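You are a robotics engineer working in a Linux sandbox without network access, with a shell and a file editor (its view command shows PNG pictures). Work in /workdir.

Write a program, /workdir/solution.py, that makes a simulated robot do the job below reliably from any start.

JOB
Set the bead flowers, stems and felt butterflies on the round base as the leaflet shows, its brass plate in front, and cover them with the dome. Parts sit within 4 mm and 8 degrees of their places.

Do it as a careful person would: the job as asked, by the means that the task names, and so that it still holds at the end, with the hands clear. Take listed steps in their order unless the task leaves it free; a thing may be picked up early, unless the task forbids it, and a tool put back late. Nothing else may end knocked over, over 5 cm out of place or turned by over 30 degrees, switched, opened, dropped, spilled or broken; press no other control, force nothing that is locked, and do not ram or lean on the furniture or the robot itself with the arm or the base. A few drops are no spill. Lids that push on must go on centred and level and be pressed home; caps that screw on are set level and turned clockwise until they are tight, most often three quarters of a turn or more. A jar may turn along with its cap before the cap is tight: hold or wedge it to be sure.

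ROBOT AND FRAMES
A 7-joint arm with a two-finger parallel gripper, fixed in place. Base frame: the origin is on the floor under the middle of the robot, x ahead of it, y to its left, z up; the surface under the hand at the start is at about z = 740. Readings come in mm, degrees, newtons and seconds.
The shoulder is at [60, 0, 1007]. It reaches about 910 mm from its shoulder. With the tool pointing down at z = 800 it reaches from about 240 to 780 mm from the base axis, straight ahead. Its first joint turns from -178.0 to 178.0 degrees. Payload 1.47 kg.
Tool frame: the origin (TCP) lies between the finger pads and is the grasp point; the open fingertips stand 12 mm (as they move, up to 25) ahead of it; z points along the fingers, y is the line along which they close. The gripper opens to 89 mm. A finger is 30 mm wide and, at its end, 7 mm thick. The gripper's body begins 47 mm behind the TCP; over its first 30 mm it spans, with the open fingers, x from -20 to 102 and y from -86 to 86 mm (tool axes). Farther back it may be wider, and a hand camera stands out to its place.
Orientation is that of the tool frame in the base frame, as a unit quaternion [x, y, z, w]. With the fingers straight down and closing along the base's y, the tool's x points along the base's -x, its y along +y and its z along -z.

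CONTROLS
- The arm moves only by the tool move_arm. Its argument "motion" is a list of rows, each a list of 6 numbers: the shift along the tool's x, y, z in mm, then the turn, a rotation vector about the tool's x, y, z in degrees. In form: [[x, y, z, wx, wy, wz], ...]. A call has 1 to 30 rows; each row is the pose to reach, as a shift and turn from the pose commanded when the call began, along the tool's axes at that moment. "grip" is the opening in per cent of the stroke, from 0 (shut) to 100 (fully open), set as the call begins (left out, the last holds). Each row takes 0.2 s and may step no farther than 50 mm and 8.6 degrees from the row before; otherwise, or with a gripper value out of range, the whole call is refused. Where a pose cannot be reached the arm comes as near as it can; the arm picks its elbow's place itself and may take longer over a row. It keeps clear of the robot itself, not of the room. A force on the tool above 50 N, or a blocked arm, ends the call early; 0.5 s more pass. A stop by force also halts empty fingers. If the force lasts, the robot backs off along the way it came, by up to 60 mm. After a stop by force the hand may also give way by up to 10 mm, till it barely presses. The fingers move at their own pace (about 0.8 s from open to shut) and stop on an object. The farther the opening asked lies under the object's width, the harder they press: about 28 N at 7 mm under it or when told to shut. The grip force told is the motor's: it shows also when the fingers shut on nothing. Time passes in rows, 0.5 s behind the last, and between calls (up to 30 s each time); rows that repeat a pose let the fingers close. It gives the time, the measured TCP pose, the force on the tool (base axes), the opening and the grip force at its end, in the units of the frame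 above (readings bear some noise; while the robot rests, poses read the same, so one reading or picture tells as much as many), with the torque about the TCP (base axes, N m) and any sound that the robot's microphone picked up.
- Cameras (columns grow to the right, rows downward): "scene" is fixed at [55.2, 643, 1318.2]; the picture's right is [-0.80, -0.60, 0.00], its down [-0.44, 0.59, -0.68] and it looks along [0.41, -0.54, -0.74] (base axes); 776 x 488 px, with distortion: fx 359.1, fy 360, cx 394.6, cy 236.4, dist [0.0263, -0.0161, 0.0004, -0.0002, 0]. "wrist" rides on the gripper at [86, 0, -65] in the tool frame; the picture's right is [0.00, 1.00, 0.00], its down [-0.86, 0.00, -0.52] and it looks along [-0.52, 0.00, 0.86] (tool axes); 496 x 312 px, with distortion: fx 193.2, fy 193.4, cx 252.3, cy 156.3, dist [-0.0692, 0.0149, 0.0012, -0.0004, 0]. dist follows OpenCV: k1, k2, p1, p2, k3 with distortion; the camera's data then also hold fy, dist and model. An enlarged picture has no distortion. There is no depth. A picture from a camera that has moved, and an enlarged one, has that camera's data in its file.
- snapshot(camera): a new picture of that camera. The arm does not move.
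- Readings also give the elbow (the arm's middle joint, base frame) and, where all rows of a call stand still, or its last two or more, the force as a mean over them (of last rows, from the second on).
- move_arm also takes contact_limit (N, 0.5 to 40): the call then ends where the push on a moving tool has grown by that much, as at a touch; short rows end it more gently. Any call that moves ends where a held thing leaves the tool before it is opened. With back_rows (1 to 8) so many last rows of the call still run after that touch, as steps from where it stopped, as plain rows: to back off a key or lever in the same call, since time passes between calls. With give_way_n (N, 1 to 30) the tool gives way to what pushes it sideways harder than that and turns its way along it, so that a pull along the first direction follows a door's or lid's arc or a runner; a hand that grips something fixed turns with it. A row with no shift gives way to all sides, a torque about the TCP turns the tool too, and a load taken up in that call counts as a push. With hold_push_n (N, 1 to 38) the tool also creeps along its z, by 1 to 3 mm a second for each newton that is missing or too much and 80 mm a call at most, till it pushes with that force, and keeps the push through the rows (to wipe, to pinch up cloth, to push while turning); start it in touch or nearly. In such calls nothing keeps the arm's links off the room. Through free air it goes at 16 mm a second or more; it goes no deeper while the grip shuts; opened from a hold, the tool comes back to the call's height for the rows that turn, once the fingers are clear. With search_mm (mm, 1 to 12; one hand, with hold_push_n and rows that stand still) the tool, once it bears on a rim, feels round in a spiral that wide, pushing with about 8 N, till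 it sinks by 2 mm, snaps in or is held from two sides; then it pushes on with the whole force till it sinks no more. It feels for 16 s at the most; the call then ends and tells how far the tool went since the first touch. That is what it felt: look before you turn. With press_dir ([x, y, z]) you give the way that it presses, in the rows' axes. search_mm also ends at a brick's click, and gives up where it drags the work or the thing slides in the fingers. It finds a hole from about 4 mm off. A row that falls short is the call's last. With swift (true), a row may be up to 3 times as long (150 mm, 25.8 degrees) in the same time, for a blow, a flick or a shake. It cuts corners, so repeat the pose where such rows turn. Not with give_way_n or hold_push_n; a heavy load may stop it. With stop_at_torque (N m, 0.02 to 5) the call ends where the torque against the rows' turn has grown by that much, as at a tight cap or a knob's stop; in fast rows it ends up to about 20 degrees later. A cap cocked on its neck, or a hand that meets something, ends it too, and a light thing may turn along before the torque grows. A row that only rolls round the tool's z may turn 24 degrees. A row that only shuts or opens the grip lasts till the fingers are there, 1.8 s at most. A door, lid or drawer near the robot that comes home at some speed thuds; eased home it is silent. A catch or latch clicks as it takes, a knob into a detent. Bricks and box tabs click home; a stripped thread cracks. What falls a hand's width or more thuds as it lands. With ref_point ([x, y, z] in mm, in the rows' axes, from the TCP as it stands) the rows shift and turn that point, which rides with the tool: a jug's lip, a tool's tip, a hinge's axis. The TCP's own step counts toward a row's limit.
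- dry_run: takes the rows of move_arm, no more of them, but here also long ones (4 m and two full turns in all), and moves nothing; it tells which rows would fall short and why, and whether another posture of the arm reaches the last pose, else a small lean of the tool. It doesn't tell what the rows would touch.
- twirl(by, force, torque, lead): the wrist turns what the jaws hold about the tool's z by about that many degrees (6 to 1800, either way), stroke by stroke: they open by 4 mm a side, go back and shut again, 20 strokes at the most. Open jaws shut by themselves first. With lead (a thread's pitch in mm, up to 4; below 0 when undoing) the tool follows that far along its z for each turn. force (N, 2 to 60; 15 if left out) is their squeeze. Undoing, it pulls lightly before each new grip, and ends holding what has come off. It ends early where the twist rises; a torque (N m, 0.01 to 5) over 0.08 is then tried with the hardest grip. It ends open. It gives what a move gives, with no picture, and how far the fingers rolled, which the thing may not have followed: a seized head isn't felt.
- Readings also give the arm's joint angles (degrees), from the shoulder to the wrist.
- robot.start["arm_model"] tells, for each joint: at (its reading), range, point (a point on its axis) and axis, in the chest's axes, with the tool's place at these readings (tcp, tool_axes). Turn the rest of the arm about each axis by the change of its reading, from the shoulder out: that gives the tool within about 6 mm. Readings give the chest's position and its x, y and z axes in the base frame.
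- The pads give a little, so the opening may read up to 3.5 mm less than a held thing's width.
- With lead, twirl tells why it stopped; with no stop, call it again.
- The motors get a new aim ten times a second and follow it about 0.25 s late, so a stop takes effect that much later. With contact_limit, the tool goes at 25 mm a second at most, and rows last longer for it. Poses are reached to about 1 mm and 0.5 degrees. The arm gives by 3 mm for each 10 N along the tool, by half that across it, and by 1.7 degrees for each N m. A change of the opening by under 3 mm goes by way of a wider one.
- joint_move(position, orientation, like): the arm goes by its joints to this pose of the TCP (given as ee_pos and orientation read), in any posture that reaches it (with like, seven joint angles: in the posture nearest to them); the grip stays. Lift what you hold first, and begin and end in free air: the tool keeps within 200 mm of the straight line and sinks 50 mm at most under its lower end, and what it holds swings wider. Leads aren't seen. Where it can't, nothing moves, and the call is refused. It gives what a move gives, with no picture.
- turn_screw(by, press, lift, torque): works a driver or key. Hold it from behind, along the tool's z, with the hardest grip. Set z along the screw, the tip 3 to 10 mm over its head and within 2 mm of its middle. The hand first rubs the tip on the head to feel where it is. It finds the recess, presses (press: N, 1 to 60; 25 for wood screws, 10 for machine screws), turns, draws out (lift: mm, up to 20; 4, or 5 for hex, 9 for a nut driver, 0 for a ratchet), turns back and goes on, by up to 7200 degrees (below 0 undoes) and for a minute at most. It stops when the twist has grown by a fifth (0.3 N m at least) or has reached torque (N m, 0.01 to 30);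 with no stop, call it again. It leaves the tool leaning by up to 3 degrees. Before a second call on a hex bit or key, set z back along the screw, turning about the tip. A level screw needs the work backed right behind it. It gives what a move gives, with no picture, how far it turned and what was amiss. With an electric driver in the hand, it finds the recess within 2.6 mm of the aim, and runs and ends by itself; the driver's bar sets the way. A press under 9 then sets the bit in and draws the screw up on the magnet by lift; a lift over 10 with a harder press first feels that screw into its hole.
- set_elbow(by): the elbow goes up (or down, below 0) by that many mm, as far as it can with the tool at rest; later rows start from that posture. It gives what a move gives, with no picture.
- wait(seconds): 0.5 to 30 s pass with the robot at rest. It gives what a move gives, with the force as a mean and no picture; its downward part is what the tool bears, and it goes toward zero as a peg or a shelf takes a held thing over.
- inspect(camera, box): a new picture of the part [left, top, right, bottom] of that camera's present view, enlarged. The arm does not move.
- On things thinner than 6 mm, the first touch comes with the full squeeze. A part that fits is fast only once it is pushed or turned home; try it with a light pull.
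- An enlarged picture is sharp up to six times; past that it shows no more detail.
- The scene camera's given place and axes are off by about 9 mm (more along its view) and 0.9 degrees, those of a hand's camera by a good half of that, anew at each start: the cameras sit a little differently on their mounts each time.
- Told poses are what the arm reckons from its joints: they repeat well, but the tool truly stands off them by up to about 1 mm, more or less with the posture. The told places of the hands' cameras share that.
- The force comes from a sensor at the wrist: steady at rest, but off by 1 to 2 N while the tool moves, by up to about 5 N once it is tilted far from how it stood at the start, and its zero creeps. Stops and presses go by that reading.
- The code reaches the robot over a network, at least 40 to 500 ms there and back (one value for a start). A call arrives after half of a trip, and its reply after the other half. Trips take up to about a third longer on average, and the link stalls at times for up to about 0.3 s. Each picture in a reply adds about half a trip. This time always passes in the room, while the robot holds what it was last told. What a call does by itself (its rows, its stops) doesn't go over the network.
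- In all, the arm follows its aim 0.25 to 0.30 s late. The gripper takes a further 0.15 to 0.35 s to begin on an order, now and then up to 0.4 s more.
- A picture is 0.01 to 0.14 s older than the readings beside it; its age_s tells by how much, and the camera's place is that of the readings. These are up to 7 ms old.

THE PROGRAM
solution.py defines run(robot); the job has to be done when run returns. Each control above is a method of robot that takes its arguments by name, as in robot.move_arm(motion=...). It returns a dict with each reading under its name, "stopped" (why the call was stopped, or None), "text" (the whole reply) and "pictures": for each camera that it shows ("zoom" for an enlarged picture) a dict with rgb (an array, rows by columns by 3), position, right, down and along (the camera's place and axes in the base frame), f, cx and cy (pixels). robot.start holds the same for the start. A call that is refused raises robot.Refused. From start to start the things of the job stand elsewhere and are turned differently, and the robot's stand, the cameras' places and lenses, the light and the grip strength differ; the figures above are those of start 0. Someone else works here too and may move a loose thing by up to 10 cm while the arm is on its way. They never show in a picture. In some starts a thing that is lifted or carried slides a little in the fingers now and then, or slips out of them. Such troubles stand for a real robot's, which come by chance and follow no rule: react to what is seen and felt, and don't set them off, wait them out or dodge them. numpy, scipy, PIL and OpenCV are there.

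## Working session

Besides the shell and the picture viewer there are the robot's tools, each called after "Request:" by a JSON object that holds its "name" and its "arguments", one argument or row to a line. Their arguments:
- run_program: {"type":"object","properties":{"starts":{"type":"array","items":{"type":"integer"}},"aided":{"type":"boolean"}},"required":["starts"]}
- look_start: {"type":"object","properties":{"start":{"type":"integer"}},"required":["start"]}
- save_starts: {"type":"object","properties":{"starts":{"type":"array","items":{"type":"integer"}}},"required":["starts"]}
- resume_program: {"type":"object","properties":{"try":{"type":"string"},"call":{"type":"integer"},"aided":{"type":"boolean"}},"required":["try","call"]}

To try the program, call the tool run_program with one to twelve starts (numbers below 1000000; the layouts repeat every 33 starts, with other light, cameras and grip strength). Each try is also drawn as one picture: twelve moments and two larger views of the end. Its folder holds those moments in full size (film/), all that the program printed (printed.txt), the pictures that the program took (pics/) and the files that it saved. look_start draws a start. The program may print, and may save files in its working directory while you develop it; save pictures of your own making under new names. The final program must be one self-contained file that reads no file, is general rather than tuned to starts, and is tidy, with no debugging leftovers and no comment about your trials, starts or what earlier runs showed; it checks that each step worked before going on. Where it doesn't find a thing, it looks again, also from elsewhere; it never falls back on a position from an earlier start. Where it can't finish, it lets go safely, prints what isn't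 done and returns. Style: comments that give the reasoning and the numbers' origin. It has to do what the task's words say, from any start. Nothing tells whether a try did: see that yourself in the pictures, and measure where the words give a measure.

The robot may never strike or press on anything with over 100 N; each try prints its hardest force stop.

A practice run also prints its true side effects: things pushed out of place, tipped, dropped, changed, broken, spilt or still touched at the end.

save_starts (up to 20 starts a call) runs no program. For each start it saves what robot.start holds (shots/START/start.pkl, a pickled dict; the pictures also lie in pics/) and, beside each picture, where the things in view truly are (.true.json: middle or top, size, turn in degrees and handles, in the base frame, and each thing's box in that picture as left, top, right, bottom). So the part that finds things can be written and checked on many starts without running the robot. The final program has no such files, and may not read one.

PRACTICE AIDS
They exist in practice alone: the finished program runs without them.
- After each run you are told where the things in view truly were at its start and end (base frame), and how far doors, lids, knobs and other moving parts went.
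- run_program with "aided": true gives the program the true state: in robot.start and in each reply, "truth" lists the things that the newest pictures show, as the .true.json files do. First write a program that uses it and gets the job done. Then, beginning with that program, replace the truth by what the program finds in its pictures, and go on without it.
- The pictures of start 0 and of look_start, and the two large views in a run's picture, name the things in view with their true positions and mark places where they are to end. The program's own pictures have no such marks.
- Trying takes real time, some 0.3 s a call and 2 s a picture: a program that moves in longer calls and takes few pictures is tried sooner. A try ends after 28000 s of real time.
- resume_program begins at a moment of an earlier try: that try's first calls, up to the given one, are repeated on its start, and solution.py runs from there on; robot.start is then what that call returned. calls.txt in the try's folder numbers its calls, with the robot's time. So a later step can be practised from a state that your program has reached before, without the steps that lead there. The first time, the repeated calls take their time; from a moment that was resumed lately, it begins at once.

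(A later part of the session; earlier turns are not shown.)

```bash
cd /workdir && cat src/p3a_base.py src/p3b_shapes.py
```

```text
# ---------------------------------------------------------------------------------- the base's holes

# Heights and sizes, measured in calibrated pictures. The base's frame has its origin in the middle
# of the platform, x to the right and y to the back; the brass plate lies at -y.
BOARD_Z, BASE_Z, HOLE_DEPTH, LEDGE_DROP = 750., 780., 16., 8.
HOLES = dict(red=(0, -53), yellow=(-50, 35), pink=(50, 35), short=(36, -18), medium=(-36, -18), long=(0, 22))
HOLES = {name: vec(place, 0) for name, place in HOLES.items()}


def disc(step, outer, inner=0., reach=None):
    """Averaging kernel over a disc or ring, for maps with that step."""
    r = np.linalg.norm(grid(0, reach or outer, step), axis=-1)
    mask = ((r >= inner) & (r <= outer)).astype(np.float32)
    return mask / mask.sum()


def peaks(score, apart, count, least):
    """Cells of the highest local maxima, best first."""
    tops = (score >= cv2.dilate(score, np.ones((2 * apart + 1,) * 2, np.uint8))) & (score > least)
    return sorted(zip(*np.nonzero(tops)), key=lambda cell: -score[cell])[:count]


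def brown_discs(view):
    """Where the base may be, as (score, point): discs of its size that are redder than all round them.

    Only differences of log(red / blue) count, so the camera's colour cast drops out.
    """
    step = 4
    points = grid(vec(300, 0, BASE_Z - LEDGE_DROP), 950, step)
    pixels = view.project(points)
    seen = (view.inside(pixels) & (view.depth(points) > 50)).astype(np.float32)
    smooth = cv2.blur(view.rgb, (3, 3)) + 6
    redness = view.sample(np.log(smooth[..., 0] / smooth[..., 2]), pixels) * seen

    def mean(kernel):
        share = cv2.filter2D(seen, -1, kernel)
        return np.where(share > .4, cv2.filter2D(redness, -1, kernel) / np.maximum(share, .4), np.nan)

    around = grid(0, 130, step)
    sector = np.floor(np.arctan2(around[..., 1], around[..., 0]) / np.pi * 4) % 8
    drops = []
    for k in range(8):
        inner, outer = (disc(step, *radii, reach=130) * (sector == k) for radii in ((92, 50), (130, 108)))
        drops.append(mean(inner / inner.sum()) - mean(outer / outer.sum()))
    # The worst two sectors are left out, since a finger or the board's frame may lie there.
    score = np.sort(np.nan_to_num(drops), axis=0)[2:5].mean(0).astype(np.float32)
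    return [(score[cell], vec(points[cell][:2], BASE_Z)) for cell in peaks(score, 25, 3, .06)]


def hole_map(view, centre, half):
    """Level points around centre, and how much each looks like a dark hole in a bright brass ring."""
    step = .5
    points = grid(centre, half, step)
    pixels = view.project(points)
    light = np.log(view.sample(view.rgb[..., :2].mean(-1), pixels) + 8)
    score = cv2.filter2D(light, -1, disc(step, 4.6, 3.6, 5) - disc(step, 2.5, 0, 5))
    return points, score * cv2.erode(view.inside(pixels).astype(np.uint8), np.ones((21, 21), np.uint8))


def hole_centre(view, point):
    """Fits a circle to the step from the dark hole to its ring, along 32 rays."""
    light = cv2.GaussianBlur(view.rgb[..., :2].mean(-1), (0, 0), .6)
    rays, radii = ring(1, n=32), np.arange(1.5, 4.6, .05)
    for _ in range(2):
        pixels = view.project(point + rays[:, None] * radii[:, None])
        profiles = map_coordinates(light, [pixels[..., 1], pixels[..., 0]], mode='nearest')
        edge = radii[np.gradient(profiles, axis=1).argmax(1)]
        circle = least_squares(lambda x: rays[:, :2] @ x[:2] + x[2] - edge, [0, 0, 3.1], loss='cauchy', f_scale=.15)
        point = point + vec(circle.x[:2], 0)
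    return point


def match_holes(view, centre, slack):
    """The empty base's pose and its holes by name, from one picture; None without five holes in pattern."""
    points, score = hole_map(view, centre, 65 + slack)
    found = np.array([points[cell] for cell in peaks(score, 10, 12, .2)]).reshape(-1, 3)
    pattern, best = np.array(list(HOLES.values())), None
    for a, b in permutations(found, 2):
        for p, q in combinations(pattern, 2):
            if abs(norm(a - b) / norm(p - q) - 1) < .07:
                turn = rz(bearing(b - a) - bearing(q - p))
                pose = Pose((a + b) / 2 - turn @ (p + q) / 2, turn)
                gaps = np.linalg.norm(pose.at(pattern)[:, None] - found, axis=2)
                misfit = np.minimum(gaps.min(1), 4).sum()
                if (gaps.min(1) < 4).sum() >= 5 and (best is None or misfit < best[0]):
                    best = misfit, pose, gaps
    if best is None:
        return None
    return best[1], {name: hole_centre(view, found[gaps.argmin()])
                     for name, gaps in zip(HOLES, best[2]) if gaps.min() < 4}


def calibrate(sightings, base):
    """The camera's mount error and the base's pose that explain the holes' pixels in all views.

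    sightings are (view, hole's name, pixel). The task gives the mount's error as some 5 mm and 0.5 degrees.
    """
    def misfit(x):
        pose, rest = Pose(x[6:9], rz(x[9])), [x[:3] / 5, x[3:6] / .5, x[8:9] - BASE_Z]
        for view, name, pixel in sightings:
            point = pose.at(HOLES[name])
            rest.append((view.correct(x[:6]).project(point) - pixel) * view.depth(point) / view.f / .2)
        return np.concatenate(rest)

    fit = least_squares(misfit, vec(np.zeros(6), base.p, base.yaw), loss='soft_l1')
    return fit.x[:6], Pose(fit.x[6:9], rz(fit.x[9])), .2 * float(np.median(np.abs(fit.fun[7:])))


# ---------------------------------------------------------------------------------- shapes

# Hue, its half width, least and most saturation of each material, with the grey felt as white point.
COLOURS = {
    'red': (-4, 13, .33, 2), 'pink': (-29, 17, .27, 2), 'yellow': (49, 10, .42, 2), 'green': (130, 45, .28, 2),
    'blue': (-148, 30, .26, 2), 'purple': (-75, 30, .19, 2), 'orange': (37, 22, .5, 2),
    'blue patch': (-161, 13, .24, .6), 'purple patch': (-57, 17, .17, .46), 'orange patch': (51, 12, .42, 2),
    'brass': (39, 14, .48, 2), 'walnut': (21, 9, .13, .6), 'felt': (0, 360, -1, .16)}


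def likeness(view, colour):
    """Picture of how much each pixel is of that colour. Only its differences count, 1 being a full step."""
    if colour not in view.maps:
        hue, saturation, value = cv2.split(cv2.cvtColor(view.smooth, cv2.COLOR_RGB2HSV))
        saturation = saturation * value / (value + 5)  # the grain in dark places is no colour
        if colour in ('white', 'black'):
            like = np.log2(value + 5) * (1.5 if colour == 'white' else -1) - 4 * saturation
        else:
            middle, half, least, most = COLOURS[colour]
            margins = (half - np.abs(wrap(hue - middle))) / 8, (saturation - least) / .14, (most - saturation) / .14
            like = np.clip(np.minimum.reduce(margins) + .5, 0, 1)
        view.maps[colour] = like.astype(np.float32)
    return view.maps[colour]


# A shape is a list of convex pieces. band is how far a piece's colour reaches in from its outline, samples
# how many places of the outline are looked at, and of two pieces that with the nearer anchor hides the other.
# trust weighs its edges in a fit (at 0 it only hides others), and what lies under the height sunk is not seen.
Piece = namedtuple('Piece', 'points colour band samples anchor trust sunk')


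def piece(points, colour, band, samples, anchor=None, trust=1.):
    points = np.concatenate(points)
    return Piece(points, colour, band, samples, points.mean(0) if anchor is None else anchor, trust, -np.inf)


def placed(shape, pose, trust):
    return [one._replace(points=pose.at(one.points), anchor=pose.at(one.anchor), trust=trust) for one in shape]


def turned(profile, colour, band, samples, **more):
    """Piece that is round about the z axis, from (radius, height) pairs."""
    return piece([ring(radius, z, 36 if radius > 8 else 20) for radius, z in profile], colour, band, samples, **more)


def flower_shape(colour):
    """Origin at the pin's foot."""
    return [turned([(6, 16), (14.6, 20), (14.6, 25), (8.5, 30), (1.5, 32)], colour, 3, 60),
            turned([(2.3, 0), (2.9, .6), (2.9, 16)], 'brass', 1.5, 50)]


def stem_shape(length, bead):
    """Origin at the foot."""
    return [turned([(2.3, 0), (2.9, .6), (2.9, length - 23)], 'brass', 1.5, 70),
            turned([(5.2, length - 23), (6.7, length - 20), (6.7, length - 14), (5.7, length - 11.5)], bead, 2, 24,
                   trust=1. if bead == 'green' else .5),
            turned([(2.9, length - 11.5), (2.9, length - .8), (2.1, length)], 'brass', 1.5, 24)]


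# Outlines in the wing's plane, which rises by 27 degrees: (out from the body, toward the head).
WINGS = ([(3.5, 3), (5, .5), (10, -.8), (16, -1), (22, .3), (27, 3.5), (31, 9), (33.5, 15), (34, 20), (32.5, 22.8),
          (29, 23.8), (24, 22.8), (17, 19), (10, 13), (5, 7.5)],
         [(3.3, -2), (8, -1), (15, -2), (22, -4), (26, -7.5), (27.8, -12), (27.5, -17), (25, -21), (20, -23),
          (14, -22), (8, -17), (4, -10)])
PATCHES = ([(10.1, 5.6), (13.1, 4.4), (17.6, 4.3), (21.4, 5.2), (23.8, 7.2), (25.5, 10.2), (26.2, 14.5), (25.2, 16.8),
            (22.3, 17.3), (18.7, 16), (14.5, 12.4), (10.9, 8.3)],
           [(8.1, -6.3), (10.5, -5.8), (16.2, -7.2), (19.4, -8.4), (20.8, -11), (20.8, -15), (19.3, -17.6),
            (16.5, -18.3), (13, -16.8), (10, -13.4), (8.2, -9)])


def butterfly_shape(colour):
    """Origin in the socket's mouth, the head toward y."""
    pieces = [turned([(5.7, 0), (6.8, 2), (6.8, 9), (6, 11)], 'brass', 1.5, 40),
              piece([ring(r, y, 12)[:, [0, 2, 1]] + 17.7 * UP for r, y in ((1.5, -17), (4.7, -9), (4.7, 9), (2.8, 16))],
                    'black', 1.5, 16, trust=.3)]
    for side in (1, -1):
        out, up = vec(side * .891, 0, .454), vec(-side * .454, 0, .891)
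        for wing, patch in zip(WINGS, PATCHES):
            wing, patch = (np.array(flat) @ [out, [0, 1, 0]] + 19.65 * UP for flat in (wing, patch))
            pieces += [piece([wing - .6 * up, wing - 3.2 * up], colour, 5, 16, anchor=wing.mean(0), trust=.3),
                       piece([patch], colour + ' patch', 1.5, 20, anchor=wing.mean(0) + .1 * up)]
    return pieces


# The dome is known by its knob; the origin is in the middle of the glass's rim.
KNOB = [turned([(10.5, 140.5), (13.9, 146), (13.9, 157), (12.7, 161)], 'walnut', 3, 60)]
# The board's felt, and the base's rim, brass plate and holes. The first two are less exact marks than the holes.
FELT = [piece([[(x, y, 0) for x in (-362, 362) for y in (-157, 157)]], 'felt', 6, 160)]
RIM = [turned([(98, -30), (100, -28), (100, -10), (98, -8)], 'walnut', 5, 90, anchor=-500 * UP, trust=.03)]
PLATE = [piece([[(x, y, .3) for x in (-18, 18) for y in (-79, -71)]], 'brass', 2, 30, trust=.1)]
HOLE = [turned([(3.1, 0)], 'black', 1.5, 16)]

Outline = namedtuple('Outline', 'piece points pixels normals scale')


def outlines(shape, pose, view):
    """The visible outline of each piece: points of the shape, their pixels, outward normals and pixels per mm."""
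    found, covers = [], []
    for one in sorted(shape, key=lambda one: norm(pose.at(one.anchor) - view.eye.p)):
        corners = view.project(pose.at(one.points))
        loop = cv2.convexHull(corners.astype(np.float32), returnPoints=False)[:, 0]
        if len(loop) < 3:
            continue
        sides = corners[np.roll(loop, -1)] - corners[loop]
        normals = unit(sides[:, ::-1] * [1, -1])
        if one.trust:
            # Half the samples go by length and half by corner, so that the ends of a thin rod count too.
            lengths = np.linalg.norm(sides, axis=1)
            lengths = lengths / lengths.sum() + 1 / len(loop)
            along = (np.arange(one.samples) + .5) / one.samples * lengths.sum()
            side = np.searchsorted(np.cumsum(lengths), along)
            share = ((np.cumsum(lengths)[side] - along) / lengths[side])[:, None]
            points = share * one.points[loop[side]] + (1 - share) * one.points[np.roll(loop, -1)[side]]
            world = pose.at(points)
            pixels, scale = view.project(world), view.f[0] / np.maximum(view.depth(world), 1)
            free = view.inside(pixels, 3) & (view.depth(world) > 30) & (points[:, 2] > one.sunk)
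            for starts, outward in covers:
                free &= ((pixels[:, None] - starts) * outward).sum(-1).max(1) > .4 * scale
            if free.any():
                found.append(Outline(one, points[free], pixels[free], normals[side][free], scale[free]))
        covers.append((corners[loop], normals))
    return found


def across(line, offsets):
    """Pixels along the outline's normals, at offsets in mm: (points, offsets, 2)."""
    return line.pixels[:, None] + line.normals[:, None] * (line.scale[:, None] * offsets)[..., None]


def supports(shape, pose, view, shifts):
    """Share of the shape's outline, 0 to 1, at which the picture steps from the piece's colour to another.

    There is one value for each of the (n, 2) shifts of the outline, in pixels.
    """
    total, count = np.zeros(len(shifts)), 0
    for line in outlines(shape, pose, view):
        depths = np.array([-1, -.5, .5, 1]) * max(line.piece.band, 2 / line.scale.mean())
        probes = across(line, depths).reshape(-1, 2) + shifts[:, None]
        values = view.sample(likeness(view, line.piece.colour), probes).reshape(len(shifts), -1, 4)
        total += np.clip(values @ [.5, .5, -.5, -.5], -.3, 1).sum(1)
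        count += len(line.points)
    # A shape that is mostly off the picture must not score by the little that shows.
    return total / max(count, .3 * sum(one.samples for one in shape if one.trust))


def support(shape, pose, view):
    return float(supports(shape, pose, view, np.zeros((1, 2)))[0])


def edges(shape, pose, view, reach):
    """Seeks the true outline within reach mm of the shape's: points, their pixels, normals per mm and weights."""
    found = []
    for line in outlines(shape, pose, view):
        pitch = max(.5 / line.scale.mean(), reach / 30)
        band, span = max(int(line.piece.band / pitch), 3), max(int(reach / pitch), 3)
        offsets = np.arange(-span - band, span + band + 1) * pitch
        probes = across(line, offsets)
        sums = np.cumsum(view.sample(likeness(view, line.piece.colour), probes), axis=1)
        step = np.clip((2 * sums[:, band:-band] - sums[:, :-2 * band] - sums[:, 2 * band:]) / band, 0, 1)
        # The colour's step picks the edge; the steepest change of light places it, without the colour's bias.
        slope = np.linalg.norm(np.gradient(view.sample(view.smooth, probes), axis=1), axis=2)[:, band:-band]
        offsets = offsets[band:-band]
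        merit = step ** 2 * (slope + .3 * slope.max(1, keepdims=True)) * np.exp(-.5 * (offsets / offsets[-1]) ** 2)
        best = merit.argmax(1)
        near = merit ** 3 * (np.abs(np.arange(len(offsets)) - best[:, None]) <= 2)
        offset = near @ offsets / (near.sum(1) + 1e-12)
        weight = np.clip(2 * step[np.arange(len(best)), best] - .3, 0, 1) * line.piece.trust
        found.append((line.points, line.pixels + line.normals * (offset * line.scale)[:, None],
                      line.normals / line.scale[:, None], weight))
    return [np.concatenate(column) for column in zip(*found)]


def fit(shape, pose, views, slack, reach=4., frame=None):
    """The pose near the given one at which the shape's outline lies on the edges in the views.

    slack is the doubt in the given pose: three shifts and three turns in frame (by default the base
    frame's axes at the shape's origin). The search narrows from reach mm to 1.
    """
    frame = frame or Pose(pose.p, np.eye(3))
    local, slack = frame.inverse() @ pose, np.maximum(vec(slack), 1e-3)

    def moved(x):
        return frame @ Pose(x[:3], rot(x[3:6])) @ local

    x = np.zeros(7)  # the last is by how much blur and thresholds swell the outline
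    prior = np.diag(1 / vec(slack, .2) ** 2)
    for width in np.geomspace(reach, 1, 3 + int(2 * np.log2(reach))):
        seen = [(view, *columns) for view in views if (columns := edges(shape, moved(x), view, width))]
        if not seen:
            break

        def misfit(y):
            place = moved(y)
            return np.concatenate([((view.project(place.at(points)) - pixels) * normals).sum(1) + y[6]
                                   for view, points, pixels, normals, _ in seen])

        errors = misfit(x)
        slopes = np.stack([(misfit(x + .01 * unit_step) - errors) / .01 for unit_step in np.eye(7)], 1)
        trust, change = np.concatenate([weights for *_, weights in seen]), np.zeros(7)
        for _ in range(6):
            # Neighbouring edges err alike, so each counts as if it were good to 0.6 mm only.
            weights = trust / (1 + ((errors + slopes @ change) / (.3 * width)) ** 2) / .6 ** 2
            change = -np.linalg.solve(slopes.T * weights @ slopes + prior, slopes.T @ (weights * errors) + prior @ x)
        x = x + change
    return Pose(moved(x).p, trued(moved(x).R))


def best_shift(shape, pose, view, half):
    """(support, pose) after the best level shift by up to half mm."""
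    moves, middle = grid(0, half, half / 6).reshape(-1, 3), pose.at(shape[0].points.mean(0))
    scores = supports(shape, pose, view, view.project(middle + moves) - view.project(middle))
    return scores.max(), pose.shifted(moves[scores.argmax()])


def triangulate(points, poses, views):
    """The one pose that shows the points in each view where that view's own pose shows them."""
    def moved(x):
        return Pose(poses[0].p + x[:3], rot(x[3:]) @ poses[0].R)

    def misfit(x):
        # The weak pull toward the first pose settles a round part's turn about its own axis.
        return np.concatenate([x / 30] + [(view.project(moved(x).at(points)) - view.project(pose.at(points))).ravel()
                                          for pose, view in zip(poses, views)])

    return moved(least_squares(misfit, np.zeros(6)).x)
```

```bash
cd /workdir && cat src/p3c_search.py src/p3d_room.py src/p4a_grips.py
```

```text
# ---------------------------------------------------------------------------------- the things of the job

STEM_LENGTHS = dict(short=51.5, medium=75.5, long=99.5)
SOCKET_DEPTH = 11.
UPRIGHT = np.eye(3)

# The ways in which a fallen part can rest, as turns from upright: the faces of its hull that hold its middle.
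FALLEN = dict(flower=[(56, 0, 0), (180, 0, 0)], stem=[(87, 0, 0)], dome=[],
              butterfly=[(59, 0, 0), (-61, 0, 0), (0, 52, 0), (0, -52, 0), (180, 0, 0)])


class Part:
    """A thing to be set. Its colour is centred on the point spot and covers about radius mm round it."""

    def __init__(self, name, kind, shape, colour, spot, radius, stem=None):
        self.name, self.kind, self.shape, self.colour, self.stem = name, kind, shape, colour, stem
        self.spot, self.radius = spot * UP, radius
        self.points = np.concatenate([one.points for one in shape])
        self.has_pin = kind in ('flower', 'stem')
        self.pose = None  # where it was last seen
        self.failed = []  # the tool's poses at grips that came to nothing
        self.tries, self.done = 0, False
        # Points on its surface, at most some 12 mm apart, and boxes round it: both for keeping clear.
        if kind == 'dome':
            glass = [(91, z) for z in range(0, 101, 12)] + [(86, 112), (76, 122), (64, 129), (50, 133), (35, 135)]
            self.body = np.concatenate([self.points[::3]] + [ring(r, z, 48) for r, z in glass])
        else:
            self.body = np.concatenate([self.points[::2]] + [ring(2.9, z, 4) for z in np.arange(0, spot, 6)])
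        clouds = [self.body] if kind == 'dome' else [one.points for one in shape]
        self.boxes = np.array([(cloud.min(0), cloud.max(0)) for cloud in clouds])

    def __str__(self):
        return 'the dome' if self.kind == 'dome' else f'the {self.name} {self.kind}'

    def shape_at(self, pose):
        """A pin that stands may have its foot hidden in a hole."""
        if self.has_pin and pose.tilt < 25:
            return [one._replace(sunk=HOLE_DEPTH + .5) for one in self.shape]
        return self.shape

    def support(self, pose, view):
        return support(self.shape_at(pose), pose, view)

    def fit(self, pose, views, shift, tilt, reach=4.):
        """Fits about the spot. Of the turns, that about the own axis is only told for a butterfly."""
        spin = tilt * (self.kind == 'butterfly')
        if self.kind in ('dome', 'flower') and pose.tilt < 15:
            # These right themselves, and their round heads tell no tilt.
            pose, tilt = Pose(pose.at(self.spot) - self.spot, UPRIGHT), 0
        frame = Pose(pose.at(self.spot), pose.R)
        return fit(self.shape_at(pose), pose, views, (shift, shift, shift, tilt, tilt, spin), reach, frame)

    def align(self, pose, view, half, yaws):
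        """(support, pose) after the best of these turns about the vertical and level shifts by up to half mm."""
        if self.kind != 'butterfly' and not 15 < pose.tilt < 165:
            yaws = [0]
        spot, shape = pose.at(self.spot), self.shape_at(pose)
        return max((best_shift(shape, pose.turned(rz(yaw), spot), view, half) for yaw in yaws), key=first)

    def settle(self, pose, view):
        """(support, pose) after a fit to one view, which keeps the spot's height since it cannot tell distance."""
        tilt = 3 * (self.kind != 'dome')
        pose = fit(self.shape_at(pose), pose, [view], (4, 4, 0, tilt, tilt, 8), 4, Pose(pose.at(self.spot), UPRIGHT))
        return self.support(pose, view), pose


def leaflet_parts():
    """The parts in the order of the leaflet's steps 2 to 7."""
    flowers = [Part(name, 'flower', flower_shape(name), name, 25, 14) for name in ('red', 'yellow', 'pink')]
    stems = [Part(name, 'stem', stem_shape(length, bead), bead, length - 17, 6)
             for (name, length), bead in zip(STEM_LENGTHS.items(), ('green', 'white', 'black'))]
    butterflies = [Part(name, 'butterfly', butterfly_shape(name), name, 26, 24, stem)
                   for name, stem in zip(('orange', 'blue', 'purple'), stems)]
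    return flowers + stems + butterflies + [Part('dome', 'dome', KNOB, 'walnut', 152, 13)]


def find_board(view, base):
    """Pose of the felt, with y pointing away from the robot: the best of all rectangles near the base."""
    step, best = 5, (0, None)
    points = grid(vec(base.p[:2], BOARD_Z), 650, step)
    pixels = view.project(points)
    felt = (view.sample(likeness(view, 'felt'), pixels) - .5) * view.inside(pixels)
    around, out = grid(0, 420, step), bearing(base.p - SHOULDER)
    for yaw in np.arange(out - 180, out, 3):
        beyond = (np.abs(around @ rz(yaw))[..., :2] - FELT[0].points.max(0)[:2]).max(-1)
        border = -np.sign(beyond) * (np.abs(beyond) < 25)
        score = cv2.filter2D(felt.astype(np.float32), -1, border / np.abs(border).sum())
        cell = np.unravel_index(score.argmax(), score.shape)
        if score[cell] > best[0]:
            best = score[cell], Pose(points[cell], rz(yaw))
    return best[1] and fit(FELT, best[1], [view], (20, 20, 0, 0, 0, 4), reach=16)


def blobs(view, part, centre, half, room):
    """Points at centre's height, behind which the picture shows a patch of the part's colour and size."""
    step, radius = 2, part.radius
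    points = grid(centre, half, step)
    pixels = view.project(points)
    seen = view.inside(pixels) & (view.depth(points) > 40) & room.on_table(points)
    like = cv2.filter2D(view.sample(likeness(view, part.colour), pixels), -1, disc(step, radius))
    # A patch stands out from both sides in every direction, which a mere edge does not.
    beside = [np.roll(like, cells, (0, 1)) for cells in np.rint(ring((2 * radius + 3) / step, n=8)[:, :2]).astype(int)]
    score = (like - np.sort(beside, axis=0)[4:7].mean(0)) * seen
    # Black and white patches are many, so more of them are followed up.
    return [points[cell] for cell in peaks(score, radius // step + 3, 12 if part.kind == 'stem' else 4, .06)]


def resting(part, axes, eye, point, room):
    """The pose with these axes in which the part rests on something, its spot on the line from eye through point."""
    lift = axes @ part.spot
    for floor in (room.base.p[2], room.felt):
        if axes[2, 2] < .99:
            height = floor - (part.points @ axes[2]).min()
        elif floor > room.felt:
            height = floor - HOLE_DEPTH * part.has_pin - LEDGE_DROP * (part.kind == 'dome')
        else:
            height = floor + PEG_HEIGHT * (part.kind == 'butterfly')
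        spot = eye + (point - eye) * (height + lift[2] - eye[2]) / (point[2] - eye[2])
        if norm((spot - room.base.p)[:2]) < 90:
            break
    return Pose(spot - lift, axes)


def search(part, views, centre, half, room):
    """Poses, standing or fallen, in which the views seem to show the part: (support, pose), best first."""
    stances = [UPRIGHT] + [rot(turn) for turn in FALLEN[part.kind]]
    yaws, guesses = range(0, 360, 6 if part.kind == 'stem' else 12), []
    for view in views:
        for blob in blobs(view, part, vec(centre[:2], room.felt + .7 * part.spot[2]), half, room):
            guesses += [(*part.align(resting(part, axes, view.eye.p, blob, room), view, .6 * part.radius, yaws), view)
                        for axes in stances]
    found = [part.settle(pose, view) for _, pose, view in ranked(guesses)[:10]]
    # From above, a fallen part may look much like a standing one; standing is the likelier.
    return ranked((score * (1 if pose.tilt < 15 else .9), pose) for score, pose in found)


# ---------------------------------------------------------------------------------- clearance

def hand_boxes(opening):
    """The hand's half at y > 0 as boxes (low corner, high corner) in the tool frame.

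    The task gives the fingers and the first 30 mm of the body; the rest is read off the scene's pictures.
    """
    tip, side = fingertip(opening), opening / 2
    return np.array([[(-15, side, tip - 20), (15, side + 8, tip)],
                     [(-15, side, tip - 42), (15, side + 17, tip - 20)],
                     [(-19, side - 6, -47), (19, side + 35, tip - 42)],
                     [(-21, 0, -80), (21, side + 42, -46)],
                     [(21, 0, -85), (105, 20, -44)],
                     [(-45, 0, -100), (60, 58, -80)],
                     [(-80, 0, -290), (60, 58, -100)]])


def finger_shape(opening):
    """The fingers in the tool frame, as pieces that hide whatever else is in the picture."""
    return [piece([np.array(list(product(*box.T))) * [1, side, 1]], 'black', 0, 0, anchor=MOUNT.p, trust=0)
            for box in hand_boxes(opening)[:3] for side in (1, -1)]


def gap(boxes, points):
    """Least distance from the points to the boxes; below 0 inside."""
    beyond = np.maximum(boxes[:, :1] - points, points - boxes[:, 1:])
    return float((np.linalg.norm(np.maximum(beyond, 0), axis=2) + np.minimum(beyond.max(2), 0)).min(initial=99))


def hand_gap(tool, opening, points):
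    points = tool.inverse().at(points[np.linalg.norm(points - tool.p, axis=1) < 320])
    points[:, 1] = np.abs(points[:, 1])
    return gap(hand_boxes(opening), points)


# Shares of a box at which its face toward the fingertips is tested against the floor.
FACE = np.array(list(product(np.linspace(0, 1, 5), (0, 1), [1])))

# In the board's frame, measured in pictures. The leaflet stands 178 mm behind the middle and leans back by
# 30 degrees, up to 255 mm over the felt. The pegs hold a butterfly's mouth 14 mm over the felt.
LEAFLET = np.array([(x, 172 + .55 * z, z) for x in range(-420, 421, 20) for z in range(0, 261, 20)], float)
PEGS = np.array([(x, y, z) for x, y in ((-175, 105), (-230, 0), (-290, 105)) for z in (5, 12, 19, 25)], float)
PEG_HEIGHT, RACK_HEIGHT, BOARD_THICKNESS = 14., 16., 10.


class Room:
    """Tells how far the hand, and what it holds, stays from the other things as they were last seen."""

    def __init__(self, board, base, others):
        self.from_board, self.base, self.felt = board.inverse(), base, base.p[2] - (BASE_Z - BOARD_Z)
        self.points = np.concatenate([board.at(LEAFLET), board.at(PEGS)]
                                     + [part.pose.at(part.body) for part in others if part.pose])

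    def on_table(self, points):
        """Tells the points over the board or the table round it, short of the leaflet."""
        x, y, _ = np.moveaxis(self.from_board.at(points), -1, 0)
        return (np.abs(x) < 520) & (-290 < y) & (y < 190)

    def floor(self, points):
        """Height of what lies under the points: the base's platform or ledge, a rack, the table or the felt."""
        radius = np.linalg.norm((points - self.base.p)[:, :2], axis=1)
        x, y, _ = self.from_board.at(points).T
        places = [radius < 87, radius < 102, (np.abs(y + 95) < 13) & (np.abs(np.abs(x) - 215) < 78),
                  (np.abs(x) > 372) | (np.abs(y) > 167)]
        heights = [self.base.p[2], self.base.p[2] - LEDGE_DROP, self.felt + RACK_HEIGHT, self.felt - BOARD_THICKNESS]
        return np.select(places, heights, self.felt)

    def headroom(self, points):
        return float((points[:, 2] - self.floor(points)).min())

    def hand_headroom(self, tool, opening):
        boxes = hand_boxes(opening)
        half = (boxes[:, :1] + FACE * (boxes[:, 1:] - boxes[:, :1])).reshape(-1, 3)
        return self.headroom(tool.at(np.r_[half, half * [1, -1, 1]]))

    def hand_gap(self, tool, opening):
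        return hand_gap(tool, opening, self.points)

    def part_gap(self, part, pose):
        return gap(part.boxes, pose.inverse().at(self.points[np.linalg.norm(self.points - pose.p, axis=1) < 230]))

    def hides(self, eye, point):
        """Whether something stands in the line of sight, other than right by the point."""
        sight = unit(eye - point)
        along = (self.points - point) @ sight
        aside = np.linalg.norm(np.cross(self.points - point, sight), axis=1)
        return bool(((along > 10) & (along < norm(eye - point)) & (aside < 12)).any())

    def price(self, tool, opening, rise, shut=None, short=0.):
        """Price of working at a pose that the hand comes down to from rise mm above; infinite if it cannot.

        The fingers shut there to the width shut, and the hand may stay short mm above the pose.
        """
        if not (reachable(tool) and reachable(tool.shifted(rise * UP))):
            return np.inf
        lacking = max(.8 - self.hand_headroom(tool, shut or opening), 0)
        if lacking > short:
            return np.inf
        least = min(self.hand_gap(tool.shifted(up * UP), opening) for up in (lacking, 20, 45, 80))
        if least < 1:
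            return np.inf
        # Room to spare counts up to 15 mm. The last joint is kept off its ends, and the hand is kept
        # from pointing along the forearm, where the wrist has to swing round.
        return (12 / min(least, 15) + lacking / 5 + max(abs(posture(tool)[1]) - 150, 0) / 30
                + 15 * max(tool.R[:, 2] @ heading(outward(tool.p)) - .45, 0))


# ---------------------------------------------------------------------------------- grips

# Where the pads touch a part (its own frame), how wide it is there, how far the fingertips reach past that
# point, where on the pad's width it lies, the lean that suits best, and the turns about the part's axis in
# which it can be held so (None: any). The fingers come in 16 mm wider than the part.
Hold = namedtuple('Hold', 'point width depth offset lean spins')
MARGIN = 16.


def holds_of(part):
    """The first is the one by which the part is set; the others only serve to stand a fallen butterfly up."""
    if part.kind == 'butterfly':
        # By the fore wings' tips, near the pads' front edge so that they pass the long stem; the lean lets the
        # camera see the socket from behind. Then by the hind wings' tips, along either wing, and by the socket.
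        return [Hold(vec(0, 19.5, 32), 61.5, 7.5, -7, 22, (90, 270)), Hold(vec(0, -13, 30.5), 50.5, 5, 0, 0, (90, 270)),
                *(Hold(vec(x, .4, 29), 46.8, 9, 0, 0, (0, 180)) for x in (22.5, -22.5)),
                Hold(5.5 * UP, 13.6, 4, 0, 0, (0, 90, 180, 270))]
    return [{'flower': Hold(22.5 * UP, 30.8, 4.7, 0, 0, None), 'stem': Hold(part.spot, 13.4, 5, 0, 0, None),
             'dome': Hold(151 * UP, 28, 8, 0, 0, None)}[part.kind]]


# A grip: its price so far, the hold, the tool's pose in the part's frame, and the tool's lean against the part.
Grip = namedtuple('Grip', 'price hold tool lean')
# Leaning back, the hand has room down to -60 degrees; leaning forward, its camera soon meets the floor.
LEANS = np.arange(-60, 37, 6)


def grips_of(part, pose):
    """The grips with a level closing line for a part at that pose, the most ordinary first."""
    found, standing = [], pose.tilt < 15
    for hold in holds_of(part):
        level = bearing(pose.R[2]) if 15 < pose.tilt < 165 else -pose.yaw
        for spin in hold.spins or level + np.arange(0, 360, 15):
            axes = pose.R @ tool_axes(spin)
            if abs(axes[2, 1]) > .3:
                continue
            # Near the pad's corner a part can be reached at a slant, though it lies on the floor.
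            pads = [(hold.offset, hold.depth), (6, hold.depth), (-6, hold.depth), (10.5, 3), (-10.5, 3)]
            for lean, (offset, depth) in product(hold.lean % 6 * standing + LEANS, pads[:1 if standing else 5]):
                own = wrap(lean - tool_lean(axes))
                turn = tool_axes(spin, own)
                tool = Pose(hold.point - turn @ vec(offset, 0, fingertip(hold.width) - depth), turn)
                price = abs(lean - hold.lean * standing) / 30 + abs(offset - hold.offset) / 8 + 5 * abs(axes[2, 1])
                found.append(Grip(price + 3 * (standing and hold.spins is not None and spin != 90), hold, tool, own))
    return sorted(found, key=first)


def laid(part, tool, held):
    """(degrees amiss, axes): how the held part comes nearest to its best stance by a change of the hand's lean.

    A butterfly and the dome stand; a pin would topple, so it is laid on its side.
    """
    wanted, options = FALLEN[part.kind][0][0] * part.has_pin if FALLEN[part.kind] else 0, []
    for lean in np.arange(-60, 31, 2):
        pose = Pose(tool.p, tool_axes(tool_yaw(tool.R), lean)) @ held
        options.append((abs(pose.tilt - wanted), pose))
    amiss, pose = min(options, key=first)
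    return amiss, rz(pose.yaw) if pose.tilt < 20 and not part.has_pin else pose.R
```

```bash
cd /workdir && sed -n 1,400p src/p4b_job.py
```

```text
# ---------------------------------------------------------------------------------- the job

SEEN = .3  # support from which a thing counts as seen; other things of its colour reach about that
TRIES = 7  # for each part


def overhead(point, yaw, lean=0.):
    """A pose from which all is seen and nothing touched: the fingertips pass 20 mm over the leaflet."""
    return drawn_in(Pose(vec(point[:2], 1050), tool_axes(yaw, lean)))


class Job:
    def __init__(self, robot):
        self.robot, self.arm = robot, Arm(robot)
        self.parts = leaflet_parts()
        self.base = self.board = None
        self.load = self.hold = self.held = None  # the part in the fingers, by which hold, and its pose in the tool frame
        self.skew = np.zeros(3)  # what has to be added to that pose as a single picture gives it

    # ------------------------------------------------------------------------------ finding the base and the board

    def base_guesses(self, views):
        """Places of brown discs within reach, those first that several views agree on."""
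        discs = [found for view in views for found in brown_discs(view) if 300 < norm(found[1][:2]) < 850]
        return sorted((point for _, point in ranked(discs)),
                      key=lambda point: -sum(score for score, other in discs if norm(other - point) < 70))

    def find_base(self):
        """Goes over the likeliest discs until one has the base's holes; else turns about and looks anew."""
        arm, tried = self.arm, []
        views = [View(picture) for picture in self.robot.start['pictures'].values()]
        arm.move(arm.pose.raised_to(max(arm.pose.p[2], 1050)), opening=OPEN)
        for azimuth in (45, 0, -45, 90, -90, None):
            for guess in [point for point in self.base_guesses(views) if all(norm(point - p) > 70 for p in tried)][:2]:
                tried.append(guess)
                arm.unfold(overhead(guess - 30 * heading(outward(guess)), outward(guess) - 45, -10))
                for _, point in brown_discs(arm.snapshot())[:2]:
                    match = match_holes(arm.zoom(point, 100), point, 25)
                    if match:
                        self.base = match[0]
                        return
            if azimuth is not None:
                arm.unfold(overhead(SHOULDER + 450 * heading(azimuth), azimuth - 45))
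                views = [arm.snapshot()]
        raise Trouble('the base is nowhere to be seen')

    def calibrate(self):
        """Sees the holes from five sides, all of them above the dome's knob, and corrects the camera's mount."""
        arm, sightings = self.arm, []
        for roll, lean, height, back in ((-145, 20, 150, 100), (-75, -20, 160, -20), (140, -10, 170, 0),
                                         (70, 15, 160, 60), (0, 0, 160, -40)):
            yaw = outward(self.base.p) - 180 - roll
            arm.move(drawn_in(Pose(self.base.p + height * UP - back * heading(yaw), tool_axes(yaw, lean))))
            view = arm.zoom(self.base.p, 85)
            match = match_holes(view, self.base.p, 25)
            if match:
                self.base = match[0]
                sightings += [(view, name, view.project(point)) for name, point in match[1].items()]
        if len(sightings) < 15:
            raise Trouble("the base's holes cannot be made out")
        mount_error, base, misfit = calibrate(sightings, self.base)
        print('cal', mount_error.round(2), base.p.round(2), round(base.yaw, 2), round(misfit, 3))  # DEV
        if misfit > .3:
            raise Trouble('the views of the base do not agree')
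        arm.mount_error, self.base = mount_error, base

    def balance_white(self):
        """The felt round the base is grey; the less red part of what lies there leaves out wood and parts."""
        view = self.arm.snapshot()
        colours = view.sample(view.smooth, view.project(self.base.at(ring(125, -30, 120)))[None])[0] + 1
        redness = colours[:, 0] / colours[:, 2]
        grey = np.median(colours[(redness <= np.percentile(redness, 70)) & (colours.min(1) > 15)], axis=0)
        self.arm.gains = self.arm.gains * grey.mean() / grey

    def find_board(self):
        out = outward(self.base.p)
        self.arm.move(overhead(self.base.p + 20 * heading(out), out + 180, -8), opening=2)
        self.balance_white()
        view = self.arm.snapshot()
        board = find_board(view, self.base)
        if not board or support(FELT, board, view) < .35:
            raise Trouble('the board cannot be made out')
        self.board = board

    def base_marks(self):
        """The base's exact marks, which are the free holes and the flowers that are set, and the parts that hide them."""
        marks, to_base = [], self.base.inverse()
        for part in self.parts:
            if part.done and part.kind == 'flower':
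                marks += placed(part.shape[:1], to_base @ self.place_of(part), 1)
            elif part.done:
                marks += placed(part.shape, to_base @ part.pose, 0)
            elif part.has_pin:
                marks += placed(HOLE, Pose(HOLES[part.name], UPRIGHT), 1)
        return marks

    def screens(self):
        """The fingers and the loose parts, which may hide the base's marks too, in the base's frame."""
        arm, to_base = self.arm, self.base.inverse()
        screens = placed(finger_shape(arm.opening), to_base @ arm.pose, 0)
        for part in self.parts:
            if part.pose and not part.done:
                screens += placed(part.shape, to_base @ (arm.pose @ self.held if part is self.load else part.pose), 0)
        return screens

    def move_base(self, pose):
        """Takes the base's new pose; what is set on it has gone along."""
        for part in self.parts:
            if part.done:
                part.pose = pose @ self.base.inverse() @ part.pose
        self.base = pose

    def track_base(self, moved=False):
        """Follows the base by a few mm, looking from where the hand is, and tells the support of its marks.

        With few marks in view a fit wanders by a mm or two. So unless the base is known to have moved,
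        the new pose is taken only if it matches clearly better.
        """
        view, slack = self.arm.zoom(self.base.p, 95), 4 if moved else 2
        marks = self.base_marks() + self.screens()
        pose = fit(RIM + PLATE + marks, self.base, [view], (slack, slack, 0, 0, 0, slack), 2 * slack)
        before, after = support(marks, self.base, view), support(marks, pose, view)
        print('base', round(before, 2), round(after, 2), (pose.p - self.base.p).round(1), round(wrap(pose.yaw - self.base.yaw), 1))  # DEV
        if after > max(before + .1 * (not moved), SEEN):
            self.move_base(pose)
        return max(before, after)

    def refind_base(self):
        """Finds a base that may have been moved from above: its rim gives the middle, its marks the turn."""
        for roll in (0, 60, -60):
            self.look_down(self.base.p, outward(self.base.p) + 180 + roll, -15)
            found = []
            for point in [self.base.p] + [point for _, point in brown_discs(self.arm.snapshot())[:2]]:
                view, marks = self.arm.zoom(point, 125), PLATE + self.base_marks()
                rim = fit([RIM[0]._replace(trust=1)], Pose(vec(point[:2], self.base.p[2]), UPRIGHT), [view],
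                          (15, 15, 0, 0, 0, 0), 16)
                found += [best_shift(marks, Pose(rim.p, rz(yaw)), view, 6) for yaw in range(0, 360, 2)]
                found.append((support(marks, self.base, view) + .1, self.base))
            score, pose = max(found, key=first)
            print('refind', round(score, 2), pose.p.round(1), round(pose.yaw), pose is self.base)  # DEV
            if score > SEEN:
                moved = pose is not self.base
                self.move_base(pose)
                if self.track_base(moved) > SEEN:
                    return
        raise Trouble('the base is not seen')

    def base_stayed(self):
        """Tells whether the base is seen where it was; if not, it is found anew."""
        stayed = self.track_base() > SEEN
        if not stayed:
            self.refind_base()
        return stayed

    # ------------------------------------------------------------------------------ moving about

    def room(self, without=None):
        return Room(self.board, self.base, [part for part in self.parts if part not in (without, self.load)])

    def clearance(self, room, tool, opening):
        gaps = [room.hand_gap(tool, opening), room.hand_headroom(tool, opening)]
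        if self.load:
            pose = tool @ self.held
            gaps += [room.part_gap(self.load, pose), room.headroom(pose.at(self.load.body))]
        return min(gaps)

    def travel(self, goal, opening=None):
        """Up, across and down; across at the least height that leaves 15 mm to everything."""
        arm, room = self.arm, self.room()
        widths = (opening or arm.opening, arm.opening)

        def least(poses):
            return min(self.clearance(room, pose, width) for pose in poses for width in widths)

        def clear(start, end, wanted):
            return all(least([pose]) > wanted for rows in arm.way(start, end, 100, 50) for pose in rows)

        if norm(goal.p - arm.pose.p) < 120 and clear(arm.pose, goal, np.clip(least([arm.pose, goal]) - 1, 2, 15)):
            return arm.move(goal, opening=opening)
        for height in np.arange(max(arm.pose.p[2], goal.p[2]), 1150, 12):
            start, end = drawn_in(arm.pose.raised_to(height)), drawn_in(goal.raised_to(height))
            if clear(start, end, 15):
                break
        else:
            raise Trouble('there is no clear way')
        for stop in (start, end, goal):
            if not arm.near(stop, 1):
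                arm.move(stop, opening=opening if stop is end else None)
        if opening and abs(opening - arm.opening) > 3:
            arm.grip(opening)

    def look_down(self, point, yaw, lean, opening=None):
        """Goes high over the point; higher still with a load that hangs far down."""
        pose, room = overhead(point, yaw, lean), self.room()
        while self.clearance(room, pose, OPEN) < 15 and pose.p[2] < 1130:
            pose = drawn_in(pose.shifted(10 * UP))
        self.travel(pose, opening)

    def rolling(self, tool):
        """A small price on turning the wrist from where it is."""
        return abs(posture(tool)[1] - self.arm.roll) / 400

    # ------------------------------------------------------------------------------ finding the parts

    def close_up(self, part, pose, margin):
        """Enlarged picture of the part at that pose, with margin mm all round."""
        points = pose.at(part.points)
        sight = unit(points.mean(0) - (self.arm.pose @ MOUNT).p)
        middle = (points.min(0) + points.max(0)) / 2
        return self.arm.zoom(middle, np.linalg.norm(np.cross(points - middle, sight), axis=1).max() + margin)

    def taken(self, part, pose):
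        """Whether another part is known to be there, of which this is only a likeness."""
        middle = pose.at(np.outer([.6, 1], part.spot))
        return any(other.pose and gap(other.boxes, other.pose.inverse().at(middle)) < 1
                   for other in self.parts if other not in (part, self.load) and other.kind != 'dome')

    def scans(self):
        """Yields sets of enlarged pictures of the board and the table round it, each set from another place above."""
        for x, turn in ((0, 0), (-220, 25), (220, -25), (0, 70), (0, -70)):
            # Shut fingers hide the least.
            self.look_down(self.board.at([x, 55, 0]), self.board.yaw + 270 + turn, 0, 2)
            columns = (-250, 0, 250) if x == 0 else (.3 * x, 1.5 * x)
            yield [self.arm.zoom(self.board.at([u, v, z]), 130) for u in columns for v, z in ((-80, 30), (80, 60))]

    def survey(self):
        """Learns where all parts stand, so that the hand can keep clear of them."""
        for views in self.scans():
            room = self.room()
            found = [(score, pose, part) for part in self.parts if not part.pose
                     for score, pose in search(part, views, self.board.p, 520, room)]
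            # The surest first: a weaker find in the same place is a likeness in colour only.
            for score, pose, part in ranked(found):
                if score > 1.3 * SEEN and not part.pose and not self.taken(part, pose):
                    part.pose = pose
                    print('survey', part, round(score, 2), pose.p.round(1), round(pose.tilt))  # DEV
            if all(part.pose for part in self.parts):
                return

    def vantages(self, part, opening):
        """Two poses some 70 degrees apart round the part, from which the camera sees it below the fingertips."""
        room, others, spot, options = self.room(), self.room(part), part.pose.at(part.spot), []
        for yaw, lean in product(range(0, 360, 15), (0, 20)):
            axes = tool_axes(yaw, lean)
            for rise in (55, 85, 120, 170, 230):
                tool = Pose(spot - axes @ vec(50 - .45 * rise, 0, rise), axes)
                if reachable(tool) and self.clearance(room, tool, opening) > 18:
                    price = others.price(tool, opening, 0) + rise / 60 + lean / 40 + self.rolling(tool)
                    options.append((price + 4 * others.hides((tool @ MOUNT).p, spot), yaw, tool))
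                    break
        if not options:
            raise Trouble(f'{part} is out of reach')
        _, yaw, one = min(options, key=first)
        _, _, other = min(options, key=lambda option: option[0] + abs(abs(wrap(option[1] - yaw)) - 70) / 25)
        return one, other

    def examine(self, part):
        """Measures the part from two sides. Returns the two views, or None if it is not about where it was."""
        opening, pose, views, poses = holds_of(part)[0].width + MARGIN, part.pose, [], []
        for vantage in self.vantages(part, opening):
            self.travel(vantage, opening)
            view = self.close_up(part, pose, 22)
            score, seen = part.settle(part.align(pose, view, 15, range(-18, 19, 6))[1], view)
            if score < 2 * SEEN and not views:
                found = search(part, [view], pose.at(part.spot), 90, self.room())
                score, seen = ranked([(score + .1, seen)] + [one for one in found if not self.taken(part, one[1])])[0]
                if norm(seen.p - pose.p) > 25 and score > SEEN:
                    print('elsewhere', part, round(score, 2), seen.p.round(1), round(seen.tilt))  # DEV
                    part.pose = seen
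                    return None
            if part.support(seen, view) < .8 * SEEN:
                print('unseen', part, round(score, 2))  # DEV
                part.pose = None
                return None
            pose = seen
            views.append(view)
            poses.append(seen)
        marks = part.points[::25] if part.kind == 'butterfly' else np.outer([.3, 1], part.spot)
        pose = triangulate(marks, poses, views)
        pose = part.fit(pose, views, 3, 4)
        scores = [part.support(pose, view) for view in views]
        print('examine', part, np.round(scores, 2), pose.p.round(1), round(pose.tilt, 1), round(pose.yaw, 1))  # DEV
        part.pose = pose if np.mean(scores) > 1.2 * SEEN and min(scores) > .8 * SEEN else None
        return views if part.pose else None

    def locate(self, part):
        """Examines the part where it was last seen, and else wherever the scans seem to show it."""
        def candidates():
            yield part.pose
            tried = []
            for views in self.scans():
                found = [pose for score, pose in search(part, views, self.board.p, 560, self.room())
                         if score > .8 * SEEN and not self.taken(part, pose)]
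                for pose in found[:4]:
                    if all(norm(pose.at(part.spot) - spot) > 15 for spot in tried):
                        tried.append(pose.at(part.spot))
                        print('candidate', part, pose.p.round(1), round(pose.tilt))  # DEV
                        yield pose

        for part.pose in candidates():
            for _ in range(3):
                views = part.pose and reachable_at_all(part.pose.p) and self.examine(part)
                if views:
                    return views
            part.pose = None
        part.tries += 3
        raise Trouble(f'{part} is nowhere to be seen')

    # ------------------------------------------------------------------------------ planning

    def place_of(self, part, spin=0.):
        """The part's pose in the finished display; spin turns the parts that are round."""
        if part.kind == 'dome':
            origin = -LEDGE_DROP * UP
        elif part.kind == 'butterfly':
            origin, spin = HOLES[part.stem.name] + (STEM_LENGTHS[part.stem.name] - HOLE_DEPTH - SOCKET_DEPTH) * UP, 0
        else:
            origin = HOLES[part.name] - HOLE_DEPTH * UP
        return self.base @ Pose(origin, rz(spin))

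    def best_place(self, part, held, room):
        """(price, spin) of the best turn in which the part, so held, can be set."""
        width, options = holds_of(part)[0].width, []
        for spin in range(0, 1 if part.kind == 'butterfly' else 360, 15):
            tool = self.place_of(part, spin) @ held.inverse()
            # A pin that is let go half way into its hole drops home.
            price = room.price(tool, width + 10, 125 if part.kind == 'dome' else 40, width, 8 * part.has_pin)
            options.append((price + self.rolling(tool), spin))
        return min(options, key=first)

    def taking(self, part, pose, grip, room):
        """Price of taking the part at that pose with that grip."""
        tool, width = pose @ grip.tool, grip.hold.width
        price = room.price(tool, width + MARGIN, 30, width, 1 * (pose.tilt < 15))
        if price == np.inf or part.kind == 'butterfly' and hand_gap(grip.tool, width + 3, part.body) < 0:
            return np.inf
        again = sum(norm(tool.p - old.p) < 25 and norm(rotvec(tool.R.T @ old.R)) < 25 for old in part.failed)
        return price + self.rolling(tool) + 2 * again

    def best_grip(self, part, pose, room):
        """(price, grip) of the grip that best suits both the taking and the setting."""
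        best, hold = (np.inf, None), holds_of(part)[0]
        # Leaning further back, the part would hide from the camera what it goes into.
        grips = [(grip.price + abs(grip.lean - hold.lean) / 20, grip) for grip in grips_of(part, pose)
                 if grip.hold.width == hold.width and -24 <= grip.lean <= 48 and (part.has_pin or pose.tilt < 15)]
        for price, grip in sorted(grips, key=first):
            # Taking and setting cost at least 0.8 each.
            if price + 1.6 < best[0]:
                price += self.taking(part, pose, grip, room)
                if price + .8 < best[0]:
                    best = min(best, (price + self.best_place(part, grip.tool.inverse(), room)[0], grip), key=first)
        return best

    def rescue_grip(self, part, room):
        """The best grip to fetch a part that cannot be set from how it lies, and to put it down better."""
        best = (np.inf, None)
        for grip in grips_of(part, part.pose):
            if grip.price < best[0]:
                price = grip.price + self.taking(part, part.pose, grip, room)
                if price < best[0]:
                    amiss = laid(part, part.pose @ grip.tool, grip.tool.inverse())[0]
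                    best = min(best, (price + amiss / 6, grip), key=first)
        if best[1] is None:
            raise Trouble(f'the hand has no room to take {part}')
        return best[1]

    def free_place(self):
        """A pose on open felt for the held part, from which it can be taken again."""
        part, room = self.load, self.room()
        axes = laid(part, self.arm.pose, self.held)[1]
        spots = []
        for x, y in product(range(-300, 301, 30), range(-120, 121, 30)):
            spot = vec(self.board.at([x, y, 0])[:2], room.felt)
            flat = [radius for radius in (30, 45, 60, 80, 100) if not np.any(room.floor(spot + ring(radius)) - room.felt)]
            free = np.linalg.norm((room.points - spot)[:, :2], axis=1).min()
            spots.append((min(free, max(flat, default=0)) * (room.floor(spot[None])[0] == room.felt), spot))
        options = []
        for (free, spot), yaw in product(ranked(spots)[:8], range(0, 360, 30)):
            turn = rz(yaw) @ axes
            middle = turn @ (part.body.min(0) + part.body.max(0)) / 2
            pose = Pose(spot - vec(middle[:2], (part.body @ turn[2]).min()), turn)
            price = room.price(pose @ self.held.inverse(), self.hold.width + 10, 30, self.hold.width, 6)
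            if room.part_gap(part, pose) > 8 and room.headroom(pose.at(part.body)) > -1:
                options.append((price + 100 / max(free, 1), pose))
        options = [option for option in sorted(options, key=first)[:16] if option[0] < np.inf]
        if not options:
            raise Trouble(f'there is no free place for {part}')
        return min(options, key=lambda option: option[0] + min(self.best_grip(part, option[1], room)[0], 20))[1]

    # ------------------------------------------------------------------------------ taking a part

    def fit_held(self, part, pose, view):
        """The pose that one view gives for a part between the pads, where it is free to slide and to nod."""
        frame = Pose(pose.at(self.hold.point), rz(tool_yaw(view.tool.R)))
        pitch = .3 if part.kind == 'dome' else 3
        return fit(part.shape, pose, [view], (.5, .7, 1.5, pitch / 2, pitch, 2 * (part.kind == 'butterfly')), 3, frame)

    def measure_held(self, view=None):
```

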